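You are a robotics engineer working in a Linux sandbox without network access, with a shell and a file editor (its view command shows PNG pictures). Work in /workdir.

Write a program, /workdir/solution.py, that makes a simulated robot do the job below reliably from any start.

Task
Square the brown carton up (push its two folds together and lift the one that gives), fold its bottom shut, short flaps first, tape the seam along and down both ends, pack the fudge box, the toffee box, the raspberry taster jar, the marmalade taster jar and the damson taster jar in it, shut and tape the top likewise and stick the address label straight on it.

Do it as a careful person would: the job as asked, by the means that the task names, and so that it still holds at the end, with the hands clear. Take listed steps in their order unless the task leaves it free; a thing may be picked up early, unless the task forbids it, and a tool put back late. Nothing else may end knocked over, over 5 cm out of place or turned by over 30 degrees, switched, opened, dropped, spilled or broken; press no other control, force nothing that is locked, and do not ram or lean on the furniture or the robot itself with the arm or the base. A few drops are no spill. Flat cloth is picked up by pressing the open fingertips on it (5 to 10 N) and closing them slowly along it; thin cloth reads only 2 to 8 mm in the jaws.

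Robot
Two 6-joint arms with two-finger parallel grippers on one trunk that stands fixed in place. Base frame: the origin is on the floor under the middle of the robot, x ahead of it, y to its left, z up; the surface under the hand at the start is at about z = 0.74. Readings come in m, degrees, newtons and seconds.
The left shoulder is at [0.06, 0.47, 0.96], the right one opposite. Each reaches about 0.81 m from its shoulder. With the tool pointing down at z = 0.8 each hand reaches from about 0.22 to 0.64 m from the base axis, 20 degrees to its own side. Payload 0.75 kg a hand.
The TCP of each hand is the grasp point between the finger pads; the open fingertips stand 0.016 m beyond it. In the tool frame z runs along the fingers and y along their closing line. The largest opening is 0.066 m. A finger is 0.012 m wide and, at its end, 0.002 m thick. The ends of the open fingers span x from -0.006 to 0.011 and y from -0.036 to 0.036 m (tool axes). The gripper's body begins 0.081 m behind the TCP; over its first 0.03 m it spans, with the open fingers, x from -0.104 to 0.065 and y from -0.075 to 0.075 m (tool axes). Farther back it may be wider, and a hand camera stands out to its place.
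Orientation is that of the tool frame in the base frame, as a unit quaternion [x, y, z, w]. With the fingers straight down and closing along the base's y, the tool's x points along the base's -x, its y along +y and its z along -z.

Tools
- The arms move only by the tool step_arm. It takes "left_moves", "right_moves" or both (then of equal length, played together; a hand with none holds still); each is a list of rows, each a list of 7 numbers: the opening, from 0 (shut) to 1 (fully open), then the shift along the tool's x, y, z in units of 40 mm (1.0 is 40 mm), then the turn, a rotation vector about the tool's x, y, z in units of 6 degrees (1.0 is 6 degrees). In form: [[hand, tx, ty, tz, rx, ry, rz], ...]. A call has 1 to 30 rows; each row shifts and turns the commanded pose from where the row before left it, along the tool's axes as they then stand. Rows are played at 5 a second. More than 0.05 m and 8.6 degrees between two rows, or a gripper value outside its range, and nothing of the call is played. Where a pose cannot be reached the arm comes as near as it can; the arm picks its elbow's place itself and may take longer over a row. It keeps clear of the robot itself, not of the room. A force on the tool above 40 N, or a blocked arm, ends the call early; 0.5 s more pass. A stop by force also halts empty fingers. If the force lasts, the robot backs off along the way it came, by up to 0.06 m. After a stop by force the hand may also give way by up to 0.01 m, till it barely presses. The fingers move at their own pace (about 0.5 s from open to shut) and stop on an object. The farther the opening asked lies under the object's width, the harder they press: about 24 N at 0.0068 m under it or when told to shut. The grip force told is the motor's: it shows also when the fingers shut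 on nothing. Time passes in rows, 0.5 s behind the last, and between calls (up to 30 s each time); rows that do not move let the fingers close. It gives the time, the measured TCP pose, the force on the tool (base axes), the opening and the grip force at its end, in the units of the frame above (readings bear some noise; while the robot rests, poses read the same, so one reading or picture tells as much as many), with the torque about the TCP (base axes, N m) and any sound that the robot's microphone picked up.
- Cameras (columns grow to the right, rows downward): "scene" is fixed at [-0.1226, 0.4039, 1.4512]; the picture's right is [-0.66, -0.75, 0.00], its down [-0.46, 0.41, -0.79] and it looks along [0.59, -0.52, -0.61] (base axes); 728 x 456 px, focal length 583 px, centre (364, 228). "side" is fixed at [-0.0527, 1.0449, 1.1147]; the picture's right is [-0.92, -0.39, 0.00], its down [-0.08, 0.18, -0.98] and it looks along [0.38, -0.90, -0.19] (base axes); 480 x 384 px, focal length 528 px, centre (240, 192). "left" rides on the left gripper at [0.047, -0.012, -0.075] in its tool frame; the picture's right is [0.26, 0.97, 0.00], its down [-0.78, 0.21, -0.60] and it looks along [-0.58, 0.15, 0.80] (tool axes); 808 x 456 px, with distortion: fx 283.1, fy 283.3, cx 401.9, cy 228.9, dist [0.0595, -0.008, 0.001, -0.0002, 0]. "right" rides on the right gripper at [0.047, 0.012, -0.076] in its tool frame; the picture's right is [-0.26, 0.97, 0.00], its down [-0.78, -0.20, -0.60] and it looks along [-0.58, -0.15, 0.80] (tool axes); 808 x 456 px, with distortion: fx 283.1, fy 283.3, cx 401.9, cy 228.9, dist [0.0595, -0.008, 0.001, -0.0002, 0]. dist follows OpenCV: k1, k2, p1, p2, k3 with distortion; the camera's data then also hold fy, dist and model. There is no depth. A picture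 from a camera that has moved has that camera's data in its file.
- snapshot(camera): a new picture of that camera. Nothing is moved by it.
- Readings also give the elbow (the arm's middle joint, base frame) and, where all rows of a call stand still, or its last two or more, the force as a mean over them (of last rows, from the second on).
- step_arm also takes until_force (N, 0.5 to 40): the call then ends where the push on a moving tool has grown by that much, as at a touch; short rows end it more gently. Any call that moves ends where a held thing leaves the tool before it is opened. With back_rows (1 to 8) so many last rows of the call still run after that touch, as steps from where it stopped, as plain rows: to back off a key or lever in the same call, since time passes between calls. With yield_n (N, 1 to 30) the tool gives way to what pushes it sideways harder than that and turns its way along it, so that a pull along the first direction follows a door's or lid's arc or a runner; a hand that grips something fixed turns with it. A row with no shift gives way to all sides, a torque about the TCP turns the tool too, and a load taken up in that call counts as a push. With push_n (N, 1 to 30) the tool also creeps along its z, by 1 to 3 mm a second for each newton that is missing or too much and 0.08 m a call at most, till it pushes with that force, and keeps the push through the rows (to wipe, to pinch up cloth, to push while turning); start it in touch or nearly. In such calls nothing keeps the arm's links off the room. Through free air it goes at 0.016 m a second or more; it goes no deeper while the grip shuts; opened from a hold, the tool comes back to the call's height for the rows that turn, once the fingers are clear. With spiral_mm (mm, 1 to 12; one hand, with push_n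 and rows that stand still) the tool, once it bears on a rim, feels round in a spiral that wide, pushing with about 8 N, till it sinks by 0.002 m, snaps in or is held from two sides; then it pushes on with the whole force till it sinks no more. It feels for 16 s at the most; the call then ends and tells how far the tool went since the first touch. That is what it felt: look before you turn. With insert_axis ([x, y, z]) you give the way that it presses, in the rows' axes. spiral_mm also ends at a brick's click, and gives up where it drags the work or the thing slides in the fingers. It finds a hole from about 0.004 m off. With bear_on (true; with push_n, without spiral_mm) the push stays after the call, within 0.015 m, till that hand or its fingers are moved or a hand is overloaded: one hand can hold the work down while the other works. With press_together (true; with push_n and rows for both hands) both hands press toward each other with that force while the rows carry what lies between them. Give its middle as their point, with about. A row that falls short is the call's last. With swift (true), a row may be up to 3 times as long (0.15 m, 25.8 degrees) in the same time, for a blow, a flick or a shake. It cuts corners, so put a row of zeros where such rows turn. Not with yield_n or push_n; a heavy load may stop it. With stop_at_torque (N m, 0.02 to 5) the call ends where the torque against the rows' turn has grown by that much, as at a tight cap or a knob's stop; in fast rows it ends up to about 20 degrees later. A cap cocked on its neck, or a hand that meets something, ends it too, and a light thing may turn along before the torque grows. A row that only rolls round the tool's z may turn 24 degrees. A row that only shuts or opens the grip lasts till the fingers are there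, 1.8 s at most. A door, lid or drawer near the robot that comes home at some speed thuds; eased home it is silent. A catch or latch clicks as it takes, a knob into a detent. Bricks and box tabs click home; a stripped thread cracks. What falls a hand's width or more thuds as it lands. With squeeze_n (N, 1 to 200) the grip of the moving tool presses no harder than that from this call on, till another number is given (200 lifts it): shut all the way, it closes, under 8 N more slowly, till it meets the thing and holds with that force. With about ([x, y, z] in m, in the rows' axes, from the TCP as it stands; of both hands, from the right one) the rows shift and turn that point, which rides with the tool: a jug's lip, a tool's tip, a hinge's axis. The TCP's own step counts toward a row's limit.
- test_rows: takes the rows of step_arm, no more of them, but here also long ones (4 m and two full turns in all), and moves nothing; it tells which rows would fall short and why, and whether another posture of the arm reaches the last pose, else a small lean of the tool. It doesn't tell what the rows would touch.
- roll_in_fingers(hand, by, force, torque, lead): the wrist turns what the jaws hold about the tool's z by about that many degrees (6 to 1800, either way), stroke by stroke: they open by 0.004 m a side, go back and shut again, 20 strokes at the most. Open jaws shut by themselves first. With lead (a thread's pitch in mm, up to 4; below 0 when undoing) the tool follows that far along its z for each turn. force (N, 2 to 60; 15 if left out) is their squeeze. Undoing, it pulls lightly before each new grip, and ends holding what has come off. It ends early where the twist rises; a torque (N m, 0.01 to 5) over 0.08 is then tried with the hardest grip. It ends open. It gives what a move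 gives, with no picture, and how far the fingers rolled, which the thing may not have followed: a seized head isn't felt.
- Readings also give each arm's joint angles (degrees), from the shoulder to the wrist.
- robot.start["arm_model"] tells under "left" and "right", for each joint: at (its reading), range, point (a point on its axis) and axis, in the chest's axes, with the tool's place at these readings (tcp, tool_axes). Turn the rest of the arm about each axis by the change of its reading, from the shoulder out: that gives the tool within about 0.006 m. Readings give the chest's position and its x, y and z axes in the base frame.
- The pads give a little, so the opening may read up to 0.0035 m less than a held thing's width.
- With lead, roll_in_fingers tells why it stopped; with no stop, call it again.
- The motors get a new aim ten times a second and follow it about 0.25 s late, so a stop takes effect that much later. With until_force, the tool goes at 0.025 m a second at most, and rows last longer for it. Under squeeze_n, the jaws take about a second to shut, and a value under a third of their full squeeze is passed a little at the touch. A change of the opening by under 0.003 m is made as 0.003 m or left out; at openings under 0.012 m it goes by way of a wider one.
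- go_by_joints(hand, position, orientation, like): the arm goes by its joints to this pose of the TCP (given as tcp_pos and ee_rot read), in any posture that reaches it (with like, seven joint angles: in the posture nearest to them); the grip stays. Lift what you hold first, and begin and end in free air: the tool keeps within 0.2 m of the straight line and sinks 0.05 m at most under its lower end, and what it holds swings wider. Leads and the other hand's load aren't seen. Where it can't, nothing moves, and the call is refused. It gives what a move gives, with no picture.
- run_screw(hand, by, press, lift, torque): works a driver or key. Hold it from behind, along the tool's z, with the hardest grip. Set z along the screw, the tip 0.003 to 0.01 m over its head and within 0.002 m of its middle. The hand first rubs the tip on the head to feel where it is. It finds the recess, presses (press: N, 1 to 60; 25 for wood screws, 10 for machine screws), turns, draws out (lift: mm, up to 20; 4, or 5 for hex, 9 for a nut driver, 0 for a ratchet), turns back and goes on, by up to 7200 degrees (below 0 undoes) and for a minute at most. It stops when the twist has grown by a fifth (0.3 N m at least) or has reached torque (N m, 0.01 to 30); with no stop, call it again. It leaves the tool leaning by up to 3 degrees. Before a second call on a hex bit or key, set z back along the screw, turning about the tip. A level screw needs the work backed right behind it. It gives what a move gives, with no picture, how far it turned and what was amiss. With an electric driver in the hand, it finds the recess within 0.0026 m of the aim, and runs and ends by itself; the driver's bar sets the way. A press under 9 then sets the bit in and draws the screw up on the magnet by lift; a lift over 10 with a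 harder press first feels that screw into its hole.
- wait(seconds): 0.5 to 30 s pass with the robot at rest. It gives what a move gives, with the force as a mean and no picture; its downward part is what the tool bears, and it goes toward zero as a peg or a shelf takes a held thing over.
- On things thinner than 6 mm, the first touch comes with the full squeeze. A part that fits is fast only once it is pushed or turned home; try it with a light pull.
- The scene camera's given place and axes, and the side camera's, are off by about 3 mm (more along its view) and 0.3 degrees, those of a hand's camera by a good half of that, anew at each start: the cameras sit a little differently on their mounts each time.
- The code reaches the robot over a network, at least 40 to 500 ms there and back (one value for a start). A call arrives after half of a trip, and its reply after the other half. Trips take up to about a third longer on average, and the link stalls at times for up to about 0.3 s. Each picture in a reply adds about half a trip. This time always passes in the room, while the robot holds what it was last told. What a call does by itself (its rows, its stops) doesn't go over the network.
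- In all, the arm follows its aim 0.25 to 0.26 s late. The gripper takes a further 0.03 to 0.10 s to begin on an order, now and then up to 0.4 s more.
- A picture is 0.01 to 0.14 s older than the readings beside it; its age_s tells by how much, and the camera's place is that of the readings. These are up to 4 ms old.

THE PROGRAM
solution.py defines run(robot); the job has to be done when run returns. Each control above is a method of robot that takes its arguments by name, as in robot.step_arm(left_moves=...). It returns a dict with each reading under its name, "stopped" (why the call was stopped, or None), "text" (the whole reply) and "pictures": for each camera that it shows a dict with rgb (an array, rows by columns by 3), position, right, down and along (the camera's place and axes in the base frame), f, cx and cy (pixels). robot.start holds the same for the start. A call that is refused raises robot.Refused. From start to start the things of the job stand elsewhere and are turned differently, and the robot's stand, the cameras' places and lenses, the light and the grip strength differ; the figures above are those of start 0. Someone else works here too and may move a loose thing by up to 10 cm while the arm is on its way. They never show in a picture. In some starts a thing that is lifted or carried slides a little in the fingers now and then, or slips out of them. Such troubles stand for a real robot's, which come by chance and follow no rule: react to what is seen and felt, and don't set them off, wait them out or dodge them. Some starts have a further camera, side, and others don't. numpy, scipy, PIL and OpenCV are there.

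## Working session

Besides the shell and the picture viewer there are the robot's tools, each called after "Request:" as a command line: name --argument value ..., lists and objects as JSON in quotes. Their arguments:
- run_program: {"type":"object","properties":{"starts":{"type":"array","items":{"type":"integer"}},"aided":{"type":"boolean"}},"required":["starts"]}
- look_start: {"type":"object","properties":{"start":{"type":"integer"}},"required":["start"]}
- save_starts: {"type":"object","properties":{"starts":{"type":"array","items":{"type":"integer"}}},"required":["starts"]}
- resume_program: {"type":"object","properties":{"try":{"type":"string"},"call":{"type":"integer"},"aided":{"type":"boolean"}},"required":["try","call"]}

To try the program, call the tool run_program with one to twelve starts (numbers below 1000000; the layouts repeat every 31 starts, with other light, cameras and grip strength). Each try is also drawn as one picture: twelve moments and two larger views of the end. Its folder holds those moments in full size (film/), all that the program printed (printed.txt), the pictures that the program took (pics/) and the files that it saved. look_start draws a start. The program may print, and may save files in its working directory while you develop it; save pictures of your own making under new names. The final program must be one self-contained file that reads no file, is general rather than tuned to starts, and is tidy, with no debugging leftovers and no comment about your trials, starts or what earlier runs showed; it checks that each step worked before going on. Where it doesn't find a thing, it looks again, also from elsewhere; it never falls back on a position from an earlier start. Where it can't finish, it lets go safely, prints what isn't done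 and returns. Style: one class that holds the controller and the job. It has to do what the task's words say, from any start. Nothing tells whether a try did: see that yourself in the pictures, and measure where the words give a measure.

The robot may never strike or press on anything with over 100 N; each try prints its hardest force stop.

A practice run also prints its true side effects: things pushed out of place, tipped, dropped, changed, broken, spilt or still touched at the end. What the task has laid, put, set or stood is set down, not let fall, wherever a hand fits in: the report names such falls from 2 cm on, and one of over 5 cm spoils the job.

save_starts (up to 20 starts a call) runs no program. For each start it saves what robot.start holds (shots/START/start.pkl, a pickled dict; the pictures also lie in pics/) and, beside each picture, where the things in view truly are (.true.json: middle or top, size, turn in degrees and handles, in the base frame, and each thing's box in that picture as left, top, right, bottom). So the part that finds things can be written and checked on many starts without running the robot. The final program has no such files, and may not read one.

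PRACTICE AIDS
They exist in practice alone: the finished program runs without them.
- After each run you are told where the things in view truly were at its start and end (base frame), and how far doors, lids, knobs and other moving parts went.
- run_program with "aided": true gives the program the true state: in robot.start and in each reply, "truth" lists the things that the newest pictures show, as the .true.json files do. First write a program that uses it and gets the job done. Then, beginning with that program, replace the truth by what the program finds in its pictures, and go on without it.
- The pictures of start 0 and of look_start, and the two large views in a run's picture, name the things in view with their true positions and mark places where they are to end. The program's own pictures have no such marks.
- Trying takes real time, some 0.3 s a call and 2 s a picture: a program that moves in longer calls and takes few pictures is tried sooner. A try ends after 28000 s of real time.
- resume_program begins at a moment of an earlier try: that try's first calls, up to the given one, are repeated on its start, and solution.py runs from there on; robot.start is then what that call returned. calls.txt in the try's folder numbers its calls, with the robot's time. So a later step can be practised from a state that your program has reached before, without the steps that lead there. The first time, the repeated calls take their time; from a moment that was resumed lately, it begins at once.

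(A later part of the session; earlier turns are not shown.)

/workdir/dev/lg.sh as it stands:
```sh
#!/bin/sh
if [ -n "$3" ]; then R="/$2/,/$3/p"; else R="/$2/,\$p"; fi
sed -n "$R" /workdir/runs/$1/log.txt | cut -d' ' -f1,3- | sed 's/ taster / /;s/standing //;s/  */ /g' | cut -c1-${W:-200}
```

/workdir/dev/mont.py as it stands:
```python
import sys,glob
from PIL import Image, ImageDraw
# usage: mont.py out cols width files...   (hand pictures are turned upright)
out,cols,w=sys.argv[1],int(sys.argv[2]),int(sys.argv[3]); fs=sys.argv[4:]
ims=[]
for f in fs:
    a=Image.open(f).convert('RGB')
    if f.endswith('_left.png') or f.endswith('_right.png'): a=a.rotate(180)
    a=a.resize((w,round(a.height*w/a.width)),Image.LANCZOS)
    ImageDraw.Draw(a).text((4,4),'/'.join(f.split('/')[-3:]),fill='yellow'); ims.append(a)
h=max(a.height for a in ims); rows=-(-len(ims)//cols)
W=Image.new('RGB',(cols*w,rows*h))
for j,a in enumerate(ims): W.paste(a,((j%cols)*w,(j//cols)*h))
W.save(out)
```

View /workdir/runs/075_start15/film.png

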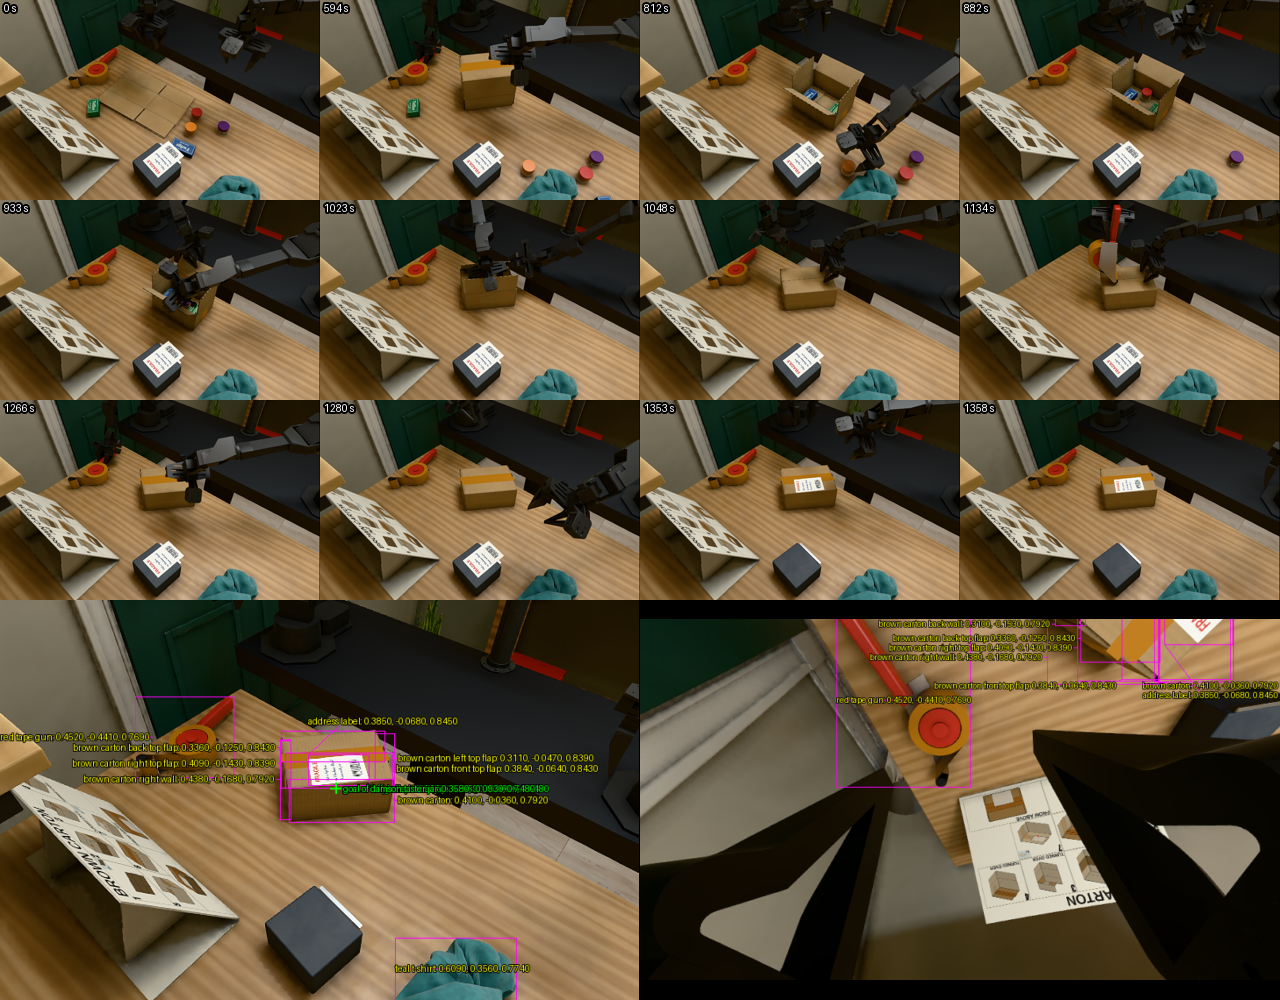

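```bash
cd /workdir; W=220 sh dev/lg.sh 075_start3 "stage 2" "stage 4" ; grep -h "tube clamped\| stood " runs/07[45]*/log.txt | grep -v WARN| cut -c1-150
```

```text
219 == stage 2 square_up
224 find carton flat moved[2,0] q[0.23 0.95 0.69] err[5,-1] -1.1
232 find carton flat moved[4,-7] q[0.23 0.95 0.74] err[6,-2] -0.6
237 find carton flat moved[-2,0] q[0.26 0.93 0.67] err[4,-1] -1.1
245 find carton flat moved[4,-8] q[0.22 0.95 0.74] err[5,0] -1.8
250 find carton flat moved[-3,-1] q[0.27 0.91 0.67] err[2,-1] -1.9
258 find carton flat moved[5,-9] q[0.23 0.96 0.75] err[5,-1] -0.4
263 find carton flat moved[0,1] q[0.25 0.93 0.69] err[5,0] -0.9
271 WARN find carton flat moved[12,-7] q[0.19 0.97 0.75] err[13,0] -0.6
276 find carton flat moved[-12,-3] q[0.23 0.9 0.66] err[1,-3] 0.2
284 find carton flat moved[5,-5] q[0.26 0.96 0.75] err[3,-1] -1.3
289 touched l[372,114,743] b[-2,1,-6] r[386,-277,745] b[-2,0,-4] | w=2 c[368,-4,742] y-86 t0 
291 pushed l[374,100,744] b[-4,1,-1] r[390,-260,751] b[-7,-4,-6] | w=4 c[365,-5,743] y-86 t0 
294 half l[373,98,746] b[-3,3,-2] r[382,-203,860] b[-1,-7,-5] | w=53 c[365,-7,743] y-87 t0 
298 bent l[372,29,896] b[1,3,3] r[381,-123,892] b[-4,-6,-3] | w=135 c[368,-44,819] y-84 t48 
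302 tube l[368,162,770] b[0,0,3] r[382,-210,912] b[-1,0,3] | w=87 c[362,-10,742] y-84 t0 
302 CK 3
302 == stage 3 stand_up
307 find carton tube moved[-11,7] q[0.21 0. 0.67] err[0,0] -0.2
307 tube 86 86.7 [-1,0]
311 tube clamped l[355,96,823] b[-2,-1,9] r[378,-120,832] b[-3,-1,0] | w=89 w=89 c[363,-12,742] y-84 t0 
316 stood l[381,150,856] b[2,-1,8] r[382,-148,863] b[1,0,1] | lt=1 w=87 w=87 c[405,-10,742] y-93 t0 
316 CK 4
316 == stage 4 seal
190 305s tube clamped l[374,98,831] b[-3,-1,1] r[383,-122,830] b[-5,2,2] | w=90 w=90 c[375,-13,742] y-88 t0 
195 316s stood l[381,146,863] b[2,3,0] r[383,-147,861] b[0,-2,2] | w=90 w=90 c[298,-1,866] y-90 t90 
272 379s tube clamped l[360,97,832] b[-3,1,0] r[369,-118,833] b[-4,-1,-1] | lt=-1 w=90 w=90 c[362,-12,742] y-88 t0 
277 390s stood l[381,147,863] b[2,2,0] r[385,-145,864] b[-1,-3,-1] | lt=-1 w=89 w=89 c[296,-1,866] y-89 t90 
294 372s tube clamped l[366,96,832] b[-6,0,0] r[382,-119,831] b[-6,-1,1] | w=90 w=90 c[369,-12,742] y-86 t0 
299 382s stood l[384,148,864] b[-1,0,0] r[383,-148,862] b[0,-1,1] | w=90 w=90 c[297,1,866] y-90 t90 
161 272s tube clamped l[370,93,832] b[-2,0,0] r[384,-123,830] b[-4,0,2] | w=90 w=90 c[373,-15,742] y-87 t0 
166 283s stood l[382,147,863] b[2,1,1] r[385,-148,860] b[-1,-1,4] | w=89 w=89 c[296,-2,866] y-89 t90 
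154 220s tube clamped l[365,93,833] b[-3,1,-1] r[377,-123,832] b[-5,-1,0] | w=90 w=90 c[368,-16,742] y-87 t0 
159 230s stood l[383,147,863] b[1,2,1] r[384,-147,863] b[0,-1,0] | w=89 w=89 c[292,-3,866] y-89 t90 
197 305s tube clamped l[380,96,832] b[-5,-1,0] r[387,-123,829] b[-5,1,3] | w=90 w=90 c[380,-13,742] y-88 t0 
202 316s stood l[384,147,862] b[0,1,2] r[385,-149,862] b[-1,1,2] | w=89 w=89 c[298,-1,866] y-89 t90 
225 385s tube clamped l[381,99,832] b[-2,0,0] r[373,-115,832] b[-1,-3,0] | w=90 w=90 c[373,-7,742] y-92 t0 
230 397s stood l[385,148,864] b[-1,0,0] r[381,-146,862] b[2,-2,1] | w=89 w=89 c[295,0,866] y-90 t90 
325 512s tube clamped l[375,115,831] b[-4,-3,1] r[384,-106,831] b[-7,0,1] | w=90 w=90 c[375,5,742] y-89 t0 
330 523s stood l[383,158,864] b[1,0,0] r[385,-137,862] b[-1,-1,1] | w=88 w=88 c[298,12,866] y-89 t90 
206 272s tube clamped l[376,96,831] b[-5,-1,1] r[388,-120,832] b[-4,-2,0] | w=90 w=90 c[377,-13,742] y-87 t0 
211 282s stood l[384,148,863] b[-1,1,0] r[384,-147,862] b[-1,-2,1] | w=90 w=90 c[297,1,866] y-90 t90 
201 354s tube clamped l[360,180,830] b[-5,0,2] r[365,-36,831] b[-2,-1,1] | w=90 w=90 c[359,72,742] y-88 t0 
206 366s stood l[383,227,862] b[0,1,1] r[383,-68,860] b[1,-1,3] | w=89 w=89 c[298,80,866] y-89 t90 
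278 374s tube clamped l[368,96,837] b[-2,0,-5] r[384,-117,830] b[-3,-3,2] | w=90 w=90 c[370,-11,742] y-87 t0 
283 384s stood l[384,150,870] b[-1,-2,-6] r[385,-148,860] b[-2,0,3] | w=85 w=85 c[293,0,866] y-86 t90 
218 366s tube clamped l[375,93,831] b[-6,0,1] r[376,-125,832] b[-4,0,0] | w=90 w=90 c[372,-17,742] y-89 t0 
223 378s stood l[382,146,861] b[2,3,3] r[383,-146,861] b[1,-2,2] | w=91 w=91 c[297,-2,866] y-90 t90 
311 423s tube clamped l[355,96,823] b[-2,-1,9] r[378,-120,832] b[-3,-1,0] | w=89 w=89 c[363,-12,742] y-84 t0 
316 434s stood l[381,150,856] b[2,-1,8] r[382,-148,863] b[1,0,1] | lt=1 w=87 w=87 c[405,-10,742] y-93 t0 
230 320s tube clamped l[366,93,832] b[-5,0,0] r[382,-125,832] b[-5,2,0] | w=90 w=90 c[370,-16,742] y-86 t0 
235 330s stood l[383,148,863] b[1,1,1] r[384,-147,862] b[-1,-1,1] | w=89 w=89 c[298,-1,866] y-90 t90 
200 290s tube clamped l[378,96,831] b[-5,1,1] r[389,-120,832] b[-4,1,0] | w=90 w=90 c[377,-12,742] y-88 t0 
205 300s stood l[383,145,862] b[0,3,2] r[382,-145,864] b[1,-4,0] | w=90 w=90 c[296,0,866] y-90 t90 
247 341s tube clamped l[362,186,830] b[1,0,2] r[376,-31,830] b[0,0,2] | w=90 w=90 c[367,76,742] y-87 t0 
252 351s stood l[381,238,860] b[2,1,3] r[383,-62,861] b[1,3,3] | w=88 w=88 c[296,90,866] y-89 t90 
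```

```bash
cd /workdir; cat dev/pic.py; sed -n 300,318p runs/075_start3/calls.txt | cut -c1-200; ls runs/075_start3/pics | tail -50 | tr '\n' ' '
```

```text
"""pic.py RUN call[:cam] ... -> file names of the last picture taken at or before each call"""
import sys,glob,os
run=sys.argv[1]; L=[l.split() for l in open(f'/workdir/runs/{run}/calls.txt') if l[0].isdigit()]
files=sorted(glob.glob(f'/workdir/runs/{run}/pics/*.png'),key=lambda f:int(os.path.basename(f).split('_')[0]))
snaps=[int(l[0]) for l in L if l[-1]=='snapshot'][-len(files):]; files=files[-len(snaps):]
for a in sys.argv[2:]:
    c,_,cam=a.partition(':'); print([f for s,f in zip(snaps,files) if s<=int(c) and f.endswith((cam or 'scene')+'.png')][-1])
300 404.9 s step_arm
301 406.0 s step_arm
302 406.2 s snapshot
303 409.3 s step_arm
304 410.2 s step_arm
305 410.6 s snapshot
306 410.9 s snapshot
307 411.2 s snapshot
308 419.4 s step_arm
309 421.3 s step_arm
310 423.1 s step_arm
311 423.3 s snapshot
312 428.5 s step_arm
313 429.8 s step_arm
314 431.1 s step_arm
315 433.6 s step_arm
316 433.8 s snapshot
317 439.5 s step_arm
318 440.4 s step_arm
358_left.json 358_left.png 359_right.json 359_right.png 360_scene.json 360_scene.png 363_left.json 363_left.png 364_right.json 364_right.png 365_scene.json 365_scene.png 368_left.json 368_left.png 369_right.json 369_right.png 370_scene.json 370_scene.png 371_scene.json 371_scene.png 378_left.json 378_left.png 379_right.json 379_right.png 380_scene.json 380_scene.png 383_left.json 383_left.png 384_right.json 384_right.png 385_scene.json 385_scene.png 388_left.json 388_left.png 389_right.json 389_right.png 390_scene.json 390_scene.png 393_left.json 393_left.png 394_right.json 394_right.png 395_scene.json 395_scene.png 396_scene.json 396_scene.png 397_left.json 397_left.png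 398_right.json 398_right.png 
```

```bash
cd /workdir; python3 dev/mont.py pics/a.png 2 640 $(python3 dev/pic.py 075_start3 307 311 316 307:left)
```

```text
(no output)
```

View /workdir/pics/a.png

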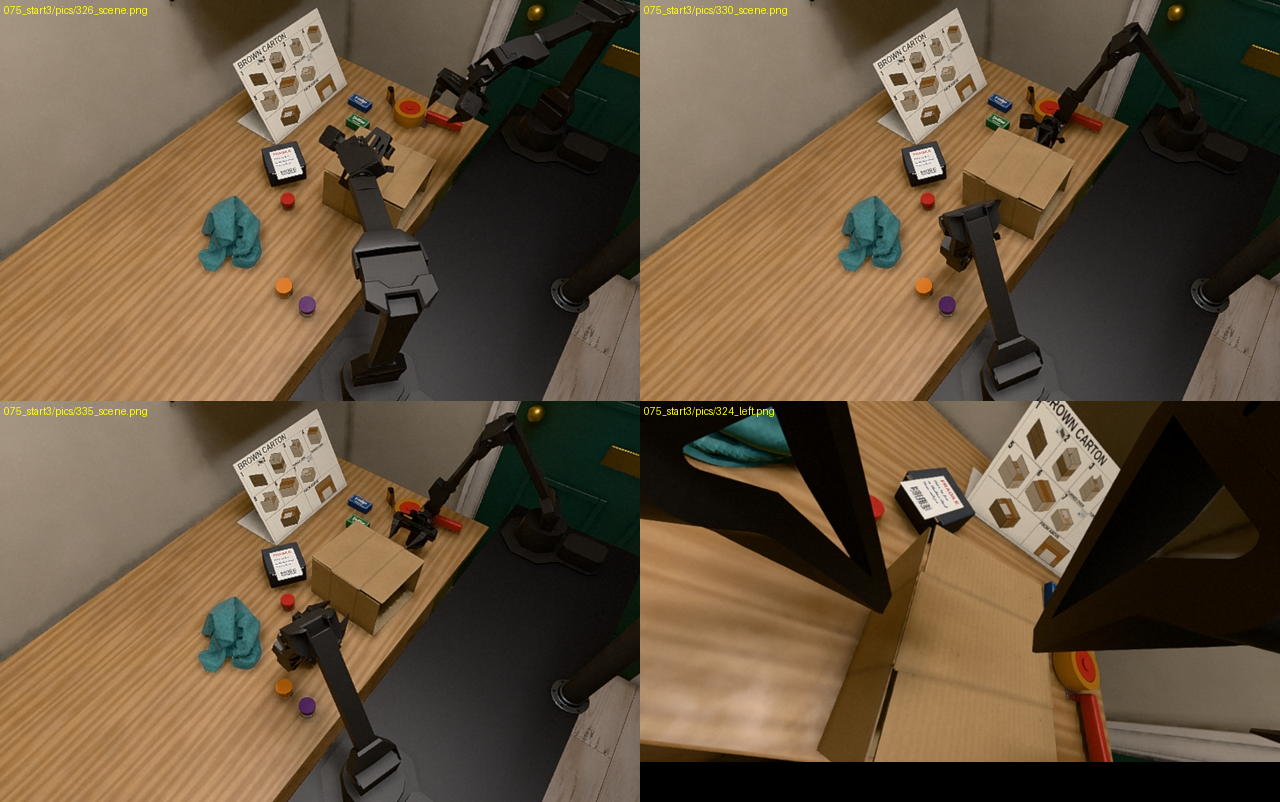

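```bash
cd /workdir; grep -h " touched l\| pushed l\| half l" runs/07[145]*/log.txt | cut -d' ' -f3- | cut -c1-110 | paste - - - | sed 's/lt=-1 //g; s/ | / /g; s/ t[01] / /g' | cut -c1-250; W=200 sh dev/lg.sh 075_start9 "stage 2" "stage 3" | head -8
```

```text
touched l[378,163,741] b[-3,0,-4] r[383,-228,746] b[1,-1,-5] w=2 c[377,46,742] y-89 	pushed l[382,148,745] b[-6,1,-3] r[387,-213,750] b[-3,-2,-4] w=3 c[377,44,742] y-88 	half l[380,147,746] b[-4,2,-4] r[383,-157,861] b[-1,-4,-6] w=53 c[377,42,743] y-
touched l[382,203,740] b[-2,-1,-3] r[379,-189,746] b[-3,-1,-5] w=2 c[383,74,742] y-90 	pushed l[385,187,744] b[-6,1,-3] r[380,-173,749] b[-4,-4,-3] w=3 c[385,78,743] y-91 	half l[382,186,745] b[-3,2,-4] r[377,-116,863] b[0,-7,-7] w=54 c[383,76,743] y
touched l[376,113,741] b[-3,2,-4] r[379,-279,745] b[-3,1,-3] w=2 c[367,-7,742] y-91 	pushed l[376,99,744] b[-3,2,-3] r[382,-263,749] b[-7,-1,-5] w=3 c[366,-8,742] y-89 	half l[374,98,744] b[-1,2,-2] r[376,-206,861] b[-2,-4,-7] w=53 c[366,-10,743] y-8
touched l[368,117,741] b[-1,2,-4] r[384,-273,746] b[-1,-1,-4] w=2 c[369,-2,742] y-87 	pushed l[371,106,743] b[-3,-1,-1] r[391,-257,752] b[-8,-2,-7] w=4 c[369,-2,742] y-87 	half l[369,104,745] b[-1,1,-3] r[382,-201,862] b[-2,-5,-7] w=54 w=54 c[369,-5,
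touched l[371,116,740] b[-1,1,-3] r[375,-274,744] b[-3,-1,-3] w=2 c[370,-3,742] y-89 	pushed l[373,101,744] b[-1,3,-4] r[378,-255,751] b[-6,-6,-7] w=2 c[371,-5,743] y-88 	half l[358,87,747] b[14,17,-7] r[364,-192,859] b[8,-15,-5] w=2 c[358,-25,742] y
touched l[358,117,740] b[0,0,-3] r[368,-273,745] b[-3,-1,-3] w=2 c[359,-3,742] y-88 	pushed l[358,102,744] b[1,2,-3] r[372,-256,751] b[-7,-4,-7] w=4 c[361,-3,743] y-87 	half l[356,100,745] b[2,4,-4] r[366,-199,862] b[-2,-8,-8] w=55 w=55 c[361,-6,743]
touched l[369,120,742] b[-1,1,-5] r[377,-271,746] b[-3,-1,-5] w=2 c[365,1,742] y-89 	pushed l[371,106,746] b[-4,0,-3] r[380,-254,752] b[-7,-4,-5] w=4 c[366,1,742] y-88 	half l[370,105,747] b[-3,1,-4] r[374,-198,861] b[-2,-7,-5] w=53 c[366,0,743] y-88
touched l[374,116,742] b[-1,3,-4] r[385,-272,745] b[-3,-1,-4] w=2 c[367,0,742] y-88 	pushed l[377,101,747] b[-4,4,-5] r[391,-257,752] b[-9,-2,-8] w=5 c[372,-3,743] y-87 	half l[375,101,746] b[-1,4,-4] r[381,-200,862] b[-1,-6,-8] w=55 c[371,-5,743] y-
touched l[365,114,740] b[-1,0,-3] r[375,-276,744] b[-2,-2,-2] w=2 c[366,-6,742] y-88 	pushed l[367,98,745] b[-2,3,-4] r[379,-260,750] b[-6,-3,-6] w=4 c[369,-6,743] y-87 	half l[365,97,745] b[0,4,-4] r[371,-202,862] b[0,-8,-8] w=55 c[368,-9,743] y-86 
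touched l[378,115,742] b[-2,1,-4] r[375,-276,744] b[-2,0,-3] w=2 c[374,-3,742] y-90 	pushed l[382,102,745] b[-6,0,-3] r[380,-261,749] b[-7,-2,-5] w=4 c[375,-4,742] y-89 	half l[378,101,744] b[-2,1,-2] r[375,-204,860] b[-2,-5,-6] w=53 w=53 c[374,-5,74
touched l[382,120,740] b[-2,-1,-3] r[376,-273,746] b[-2,-1,-5] w=2 c[373,-2,742] y-89 	pushed l[382,103,745] b[-3,2,-4] r[377,-255,753] b[-3,-5,-7] w=5 c[373,0,743] y-90 	half l[377,99,744] b[2,5,-4] r[373,-200,863] b[1,-7,-7] w=55 c[372,-5,744] y-90
touched l[380,133,742] b[-2,-1,-4] r[381,-259,747] b[-3,-2,-6] w=2 c[373,12,742] y-89 	pushed l[384,121,744] b[-6,-4,-1] r[386,-244,751] b[-8,-2,-4] w=3 c[374,14,742] y-89 	half l[382,120,743] b[-3,-2,-1] r[381,-187,863] b[-4,-6,-7] w=53 w=53 c[374,1
touched l[379,119,740] b[-4,-1,-3] r[380,-273,745] b[-3,-1,-4] w=2 c[374,-2,742] y-89 	pushed l[381,103,744] b[-5,1,-4] r[385,-257,750] b[-8,-3,-5] w=4 c[374,-2,743] y-89 	half l[380,103,743] b[-4,1,-3] r[380,-200,860] b[-3,-6,-6] w=53 c[374,-3,743] 
touched l[361,202,740] b[-3,0,-3] r[372,-188,746] b[-3,-2,-4] w=2 c[360,82,742] y-88 	pushed l[366,187,744] b[-6,1,-4] r[373,-172,750] b[-5,-4,-4] w=3 c[362,83,743] y-88 	half l[361,187,744] b[-2,2,-3] r[367,-115,862] b[0,-8,-7] w=54 c[361,81,743] y-
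touched l[366,116,740] b[-2,0,-3] r[382,-278,746] b[-3,1,-5] w=2 w=2 c[368,-5,742] y-88 	pushed l[368,100,745] b[-3,2,-4] r[384,-258,753] b[-6,-5,-6] w=4 c[370,-3,743] y-87 	half l[366,99,745] b[-1,2,-4] r[377,-203,860] b[-1,-6,-4] w=52 w=52 c[369,-5
touched l[376,113,741] b[-3,1,-4] r[371,-280,745] b[-2,2,-4] w=2 c[370,-6,742] y-90 	pushed l[377,98,742] b[-4,2,-1] r[377,-264,751] b[-7,-1,-5] w=4 c[372,-8,743] y-89 	half l[376,97,743] b[-2,3,-2] r[371,-207,860] b[-2,-3,-5] w=53 c[371,-10,742] y-8
touched l[372,114,743] b[-2,1,-6] r[386,-277,745] b[-2,0,-4] w=2 c[368,-4,742] y-86 	pushed l[374,100,744] b[-4,1,-1] r[390,-260,751] b[-7,-4,-6] w=4 c[365,-5,743] y-86 	half l[373,98,746] b[-3,3,-2] r[382,-203,860] b[-1,-7,-5] w=53 c[365,-7,743] y-8
touched l[375,113,741] b[-3,0,-4] r[383,-279,746] b[-2,0,-4] w=2 c[368,-7,742] y-88 	pushed l[375,96,745] b[-2,3,-3] r[383,-258,753] b[-2,-7,-7] w=2 c[368,-10,745] y-87 t2 	half l[363,82,748] b[10,17,-7] r[370,-195,859] b[9,-17,-3] w=2 c[355,-31,742]
touched l[373,116,741] b[-2,0,-4] r[380,-276,745] b[-2,-1,-4] w=2 c[366,-4,742] y-88 	pushed l[375,102,743] b[-4,0,-2] r[384,-261,751] b[-7,-2,-6] w=4 c[365,-5,742] y-88 	half l[373,100,744] b[-2,2,-3] r[376,-202,863] b[-1,-7,-7] w=55 c[366,-7,743] y
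touched l[383,118,742] b[-2,1,-5] r[383,-272,747] b[-3,-2,-6] w=2 c[374,-1,742] y-88 	pushed l[386,104,744] b[-5,1,-2] r[385,-256,753] b[-5,-4,-6] w=5 c[375,0,743] y-90 	half l[384,102,745] b[-3,3,-2] r[381,-199,865] b[-1,-7,-8] w=54 w=54 c[374,-4,74
touched l[379,207,740] b[-3,0,-3] r[371,-184,746] b[-3,-1,-5] w=2 w=2 c[366,87,742] y-91 	touched l[367,205,740] b[0,0,-3] r[379,-188,746] b[-1,1,-4] w=2 c[364,84,742] y-88 	pushed l[371,190,742] b[-3,1,-2] r[383,-172,749] b[-6,-1,-3] w=3 c[364,83,74
half l[370,189,743] b[-3,2,-2] r[377,-115,862] b[-2,-5,-7] w=54 c[364,81,743] y-88 		
191 == stage 2 square_up
196 find carton flat moved[2,0] q[0.22 0.99 0.76] err[5,0] 0.1
200 touched l[379,207,740] b[-3,0,-3] r[371,-184,746] b[-3,-1,-5] | w=2 w=2 c[366,87,742] y-91 t0 
201 ! stopped in row 5 (right hand): the force on the tool passed its limit at 61 N (the readings are from after the stop); the commanded pose is now the measured one
201 WARN recover touched stopped in row 5 (right hand): the force on the tool passed its limit at 61 N (the readings are from after the stop); the commanded pose is now the measured one
211 find carton flat moved[0,-12] q[0.22 0.97 0.78] err[6,0] -0.2
219 find carton flat moved[1,-5] q[0.24 0.98 0.78] err[4,0] -0.2
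224 touched l[367,205,740] b[0,0,-3] r[379,-188,746] b[-1,1,-4] | w=2 c[364,84,742] y-88 t0 
```

```bash
cd /workdir; W=220 sh dev/lg.sh 075_start25 "stage 9" | head -16;  W=220 sh dev/lg.sh 075_start15 "stage 9" | head -16; W=200 sh dev/lg.sh 075_start24 "dragged fud 1" "stage 2" | head -40
```

```text
902 == stage 9 stick_label
906 find label moved[0,0] q[0.61 0.99 1.56] err[0,-1] 0.6
911 find carton moved[0,0] q[0.19 0. 0.91] err[0,0] 0.1
911 swing -40 -1 0.49
920 at label l[589,38,820] b[-1,0,0] w36.6 r[270,-218,1001] b[4,-1,2] | bt=90 fb=90 ft=90 rb=90 rt=90 w=88 c[414,-36,792] y-41 t90 
923 peeled l[529,3,924] b[-1,0,6] r[270,-218,1001] b[4,-1,2] | bt=90 fb=90 ft=90 lt=90 rt=90 w=88 c[414,-36,792] y-41 t90 
932 laid l[365,-44,854] b[-1,0,0] r[270,-218,1002] b[4,-1,2] | bt=90 fb=90 ft=90 lb=90 lt=90 w=88 rt=90 c[414,-36,792] y-41 t90 
940 ! stopped in row 4 (left hand): the force on the tool passed its limit at 60 N (the readings are from after the stop); the commanded pose is now the measured one
940 WARN recover laid stopped in row 4 (left hand): the force on the tool passed its limit at 60 N (the readings are from after the stop); the commanded pose is now the measured one
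949 WARN find label moved[126,-48] q[0.19 0.67 1.43] err[369,10] 57.0
954 find carton moved[-14,64] q[0.24 0. 0.75] err[-1,0] -0.1
954 swing 0 1 -0.95
954 WARN recover laid the left hand cannot reach [ 0.654 -0.018 0.879]
967 WARN find label moved[180,-147] q[0.19 0.92 1.01] err[549,-137] 37.8
972 find carton moved[1,-1] q[0.24 0. 0.95] err[0,-1] 0.3
972 swing 0 1 -0.95
890 == stage 9 stick_label
894 find label moved[0,0] q[0.57 0.99 1.9 ] err[0,-1] -0.7
899 find carton moved[0,0] q[0.23 0. 1. ] err[2,-2] 0.4
899 swing 0 1 0.75
906 at label l[609,119,820] b[0,0,1] w36.0 r[279,-217,1005] b[-2,-3,-1] | bt=90 ft=90 lt=90 rt=90 w=88 c[415,-36,792] y-43 t90 
909 peeled l[540,131,928] b[-1,-2,3] r[279,-217,1005] b[-2,-3,-1] | bt=90 ft=90 lt=90 rt=90 w=88 c[415,-36,792] y-43 t90 
918 laid l[364,-47,858] b[-2,1,-3] r[279,-216,1004] b[-2,-3,-1] | bt=90 fb=90 ft=90 lb=90 lt=90 w=88 rt=90 c[415,-37,792] y-43 t90 
930 labelled l[365,390,1079] b[1,-2,0] r[359,-39,897] b[-1,0,8] w45.9 | bt=90 fb=90 ft=90 lb=90 lt=90 w=88 rt=90 c[414,-36,792] y-43 t90 
935 find carton moved[-2,0] q[0.27 0. 0.98] err[2,-2] 0.4
939 find address l moved[1,1] q[0.53 0.99 2.6 ] err[0,1] 0.2
939 DBG label [ 2. -0.] 0.8
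939 CK 10
939 == stage 10 withdraw
940 CK 11
156 dragged fud 1 [60,4] [55,0]
160 find fudge box moved[1,0] q[0.31 0.99 0.61] err[1,1] 0.5
167 find fudge box moved[4,-107] q[0.4 0.94 0.52] err[0,-1] -0.4
167 dragged fud 3 [55,0] [51,13]
171 find fudge box moved[1,0] q[0.33 0.99 0.91] err[1,-1] -0.1
177 find fudge box moved[0,-3] q[0.34 0.99 0.75] err[0,-1] -0.4
177 dragged fud 3 [51,13] [49,22]
181 find fudge box moved[0,0] q[0.38 0.99 0.44] err[0,-1] 0.4
183 ! stopped in row 3 (left hand): the force on the tool passed its limit at 44 N (the readings are from after the stop); the commanded pose is now the measured one
183 WARN recover set stopped in row 3 (left hand): the force on the tool passed its limit at 44 N (the readings are from after the stop); the commanded pose is now the measured one
192 find fudge box moved[0,0] q[0.39 0.99 0.47] err[0,0] 0.2
198 find fudge box moved[0,-1] q[0.39 0.99 0.44] err[1,-1] -0.1
199 ! stopped in row 1 (left hand): the force on the tool passed its limit at 40 N (the readings are from after the stop); the commanded pose is now the measured one
199 WARN recover set stopped in row 1 (left hand): the force on the tool passed its limit at 40 N (the readings are from after the stop); the commanded pose is now the measured one
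208 find fudge box moved[-1,1] q[0.36 0.99 0.58] err[0,0] 0.2
213 find fudge box moved[0,-1] q[0.38 0.99 0.62] err[0,-1] -0.4
215 ! stopped in row 2 (left hand): the force on the tool passed its limit at 40 N (the readings are from after the stop); the commanded pose is now the measured one
215 WARN recover set stopped in row 2 (left hand): the force on the tool passed its limit at 40 N (the readings are from after the stop); the commanded pose is now the measured one
224 find fudge box moved[0,1] q[0.38 0.96 0.79] err[0,0] -0.7
230 find fudge box moved[0,-1] q[0.39 0.98 0.81] err[0,-1] -0.1
238 picked l[490,216,821] b[0,-1,5] w40.9 r[359,-392,1130] b[-1,0,0] | w=2 c[368,-5,742] y-88 t0 
244 set l[487,478,756] b[1,1,0] w40.9 r[359,-392,1131] b[0,0,-1] | c[368,-5,742] y-88 t0 
246 carried fud 4 [49,22] [49,48]
246 CK 2
246 == stage 2 square_up
```

```bash
cd /workdir; sed -n 930,942p runs/075_start25/calls.txt | tr '\n' ';'; python3 dev/mont.py pics/a.png 3 520 $(python3 dev/pic.py 075_start25 932 941 075 2>/dev/null | head -2) $(python3 dev/pic.py 075_start24 181:left 184 200 216) ; ls runs/075_start25/film; sed -n 180,185p runs/075_start24/calls.txt
```

```text
930 1681.6 s step_arm;931 1683.0 s step_arm;932 1683.5 s snapshot;933 1690.6 s step_arm;934 1692.6 s step_arm;935 1695.6 s step_arm;936 1697.5 s step_arm;937 1700.7 s step_arm;938 1702.4 s step_arm;939 1705.2 s step_arm;940 1707.2 s step_arm;941 1707.7 s snapshot;942 1709.5 s step_arm;00_0s.png
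01_885s.png
02_1075s.png
03_1178s.png
04_1276s.png
05_1329s.png
06_1449s.png
07_1621s.png
08_1683s.png
09_1728s.png
10_1746s.png
11_1756s.png
180 246.2 s snapshot
181 246.4 s snapshot
182 247.8 s step_arm
183 249.3 s step_arm
184 249.4 s snapshot
185 251.0 s step_arm
```

View /workdir/pics/a.png

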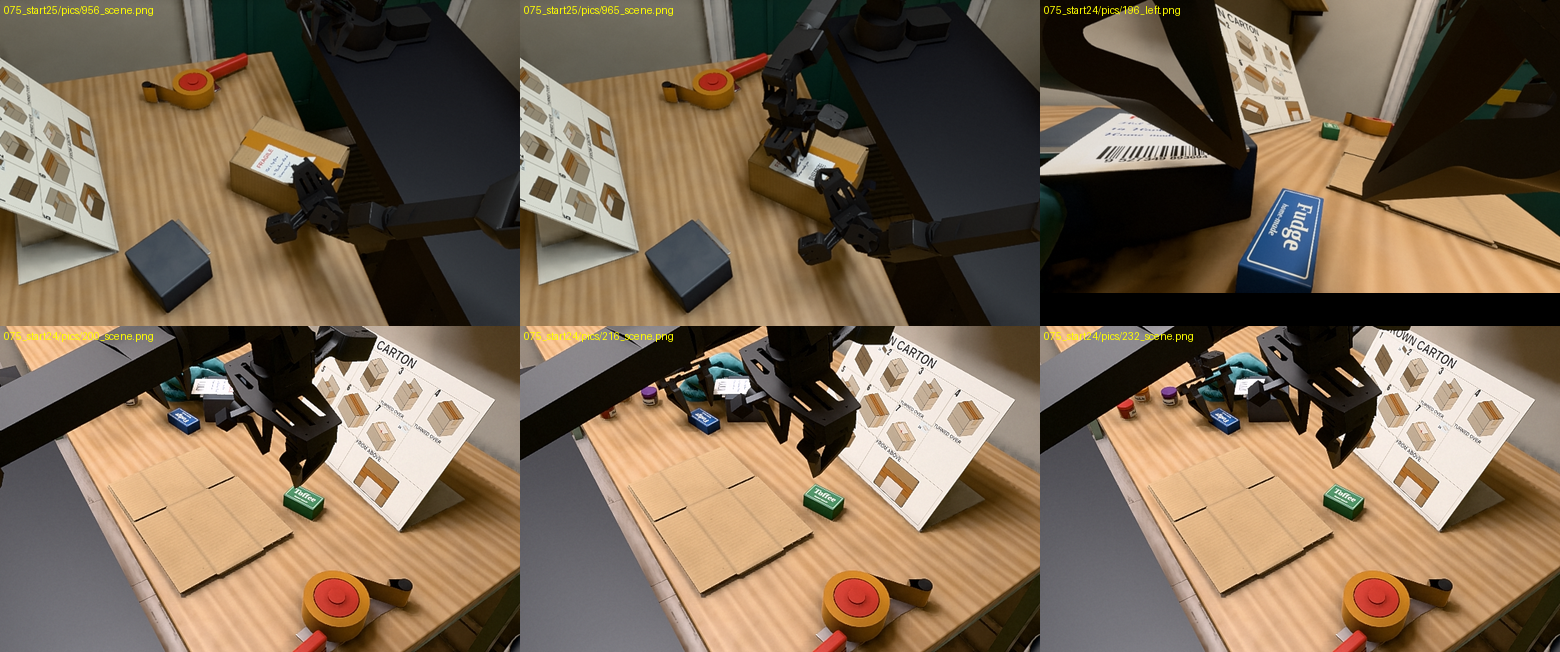

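```bash
cd /workdir; wc -l src/*.py
```

```text
   219 src/a_head.py
   197 src/a_vision.py
   108 src/a_world.py
   227 src/b_ctrl.py
   202 src/c_look.py
   214 src/d_goods.py
   192 src/e_carton.py
    84 src/f_shut.py
   177 src/g_tape.py
   117 src/h_turn.py
    20 src/i_pack.py
    95 src/j_label.py
    94 src/k_main.py
  1946 total
```

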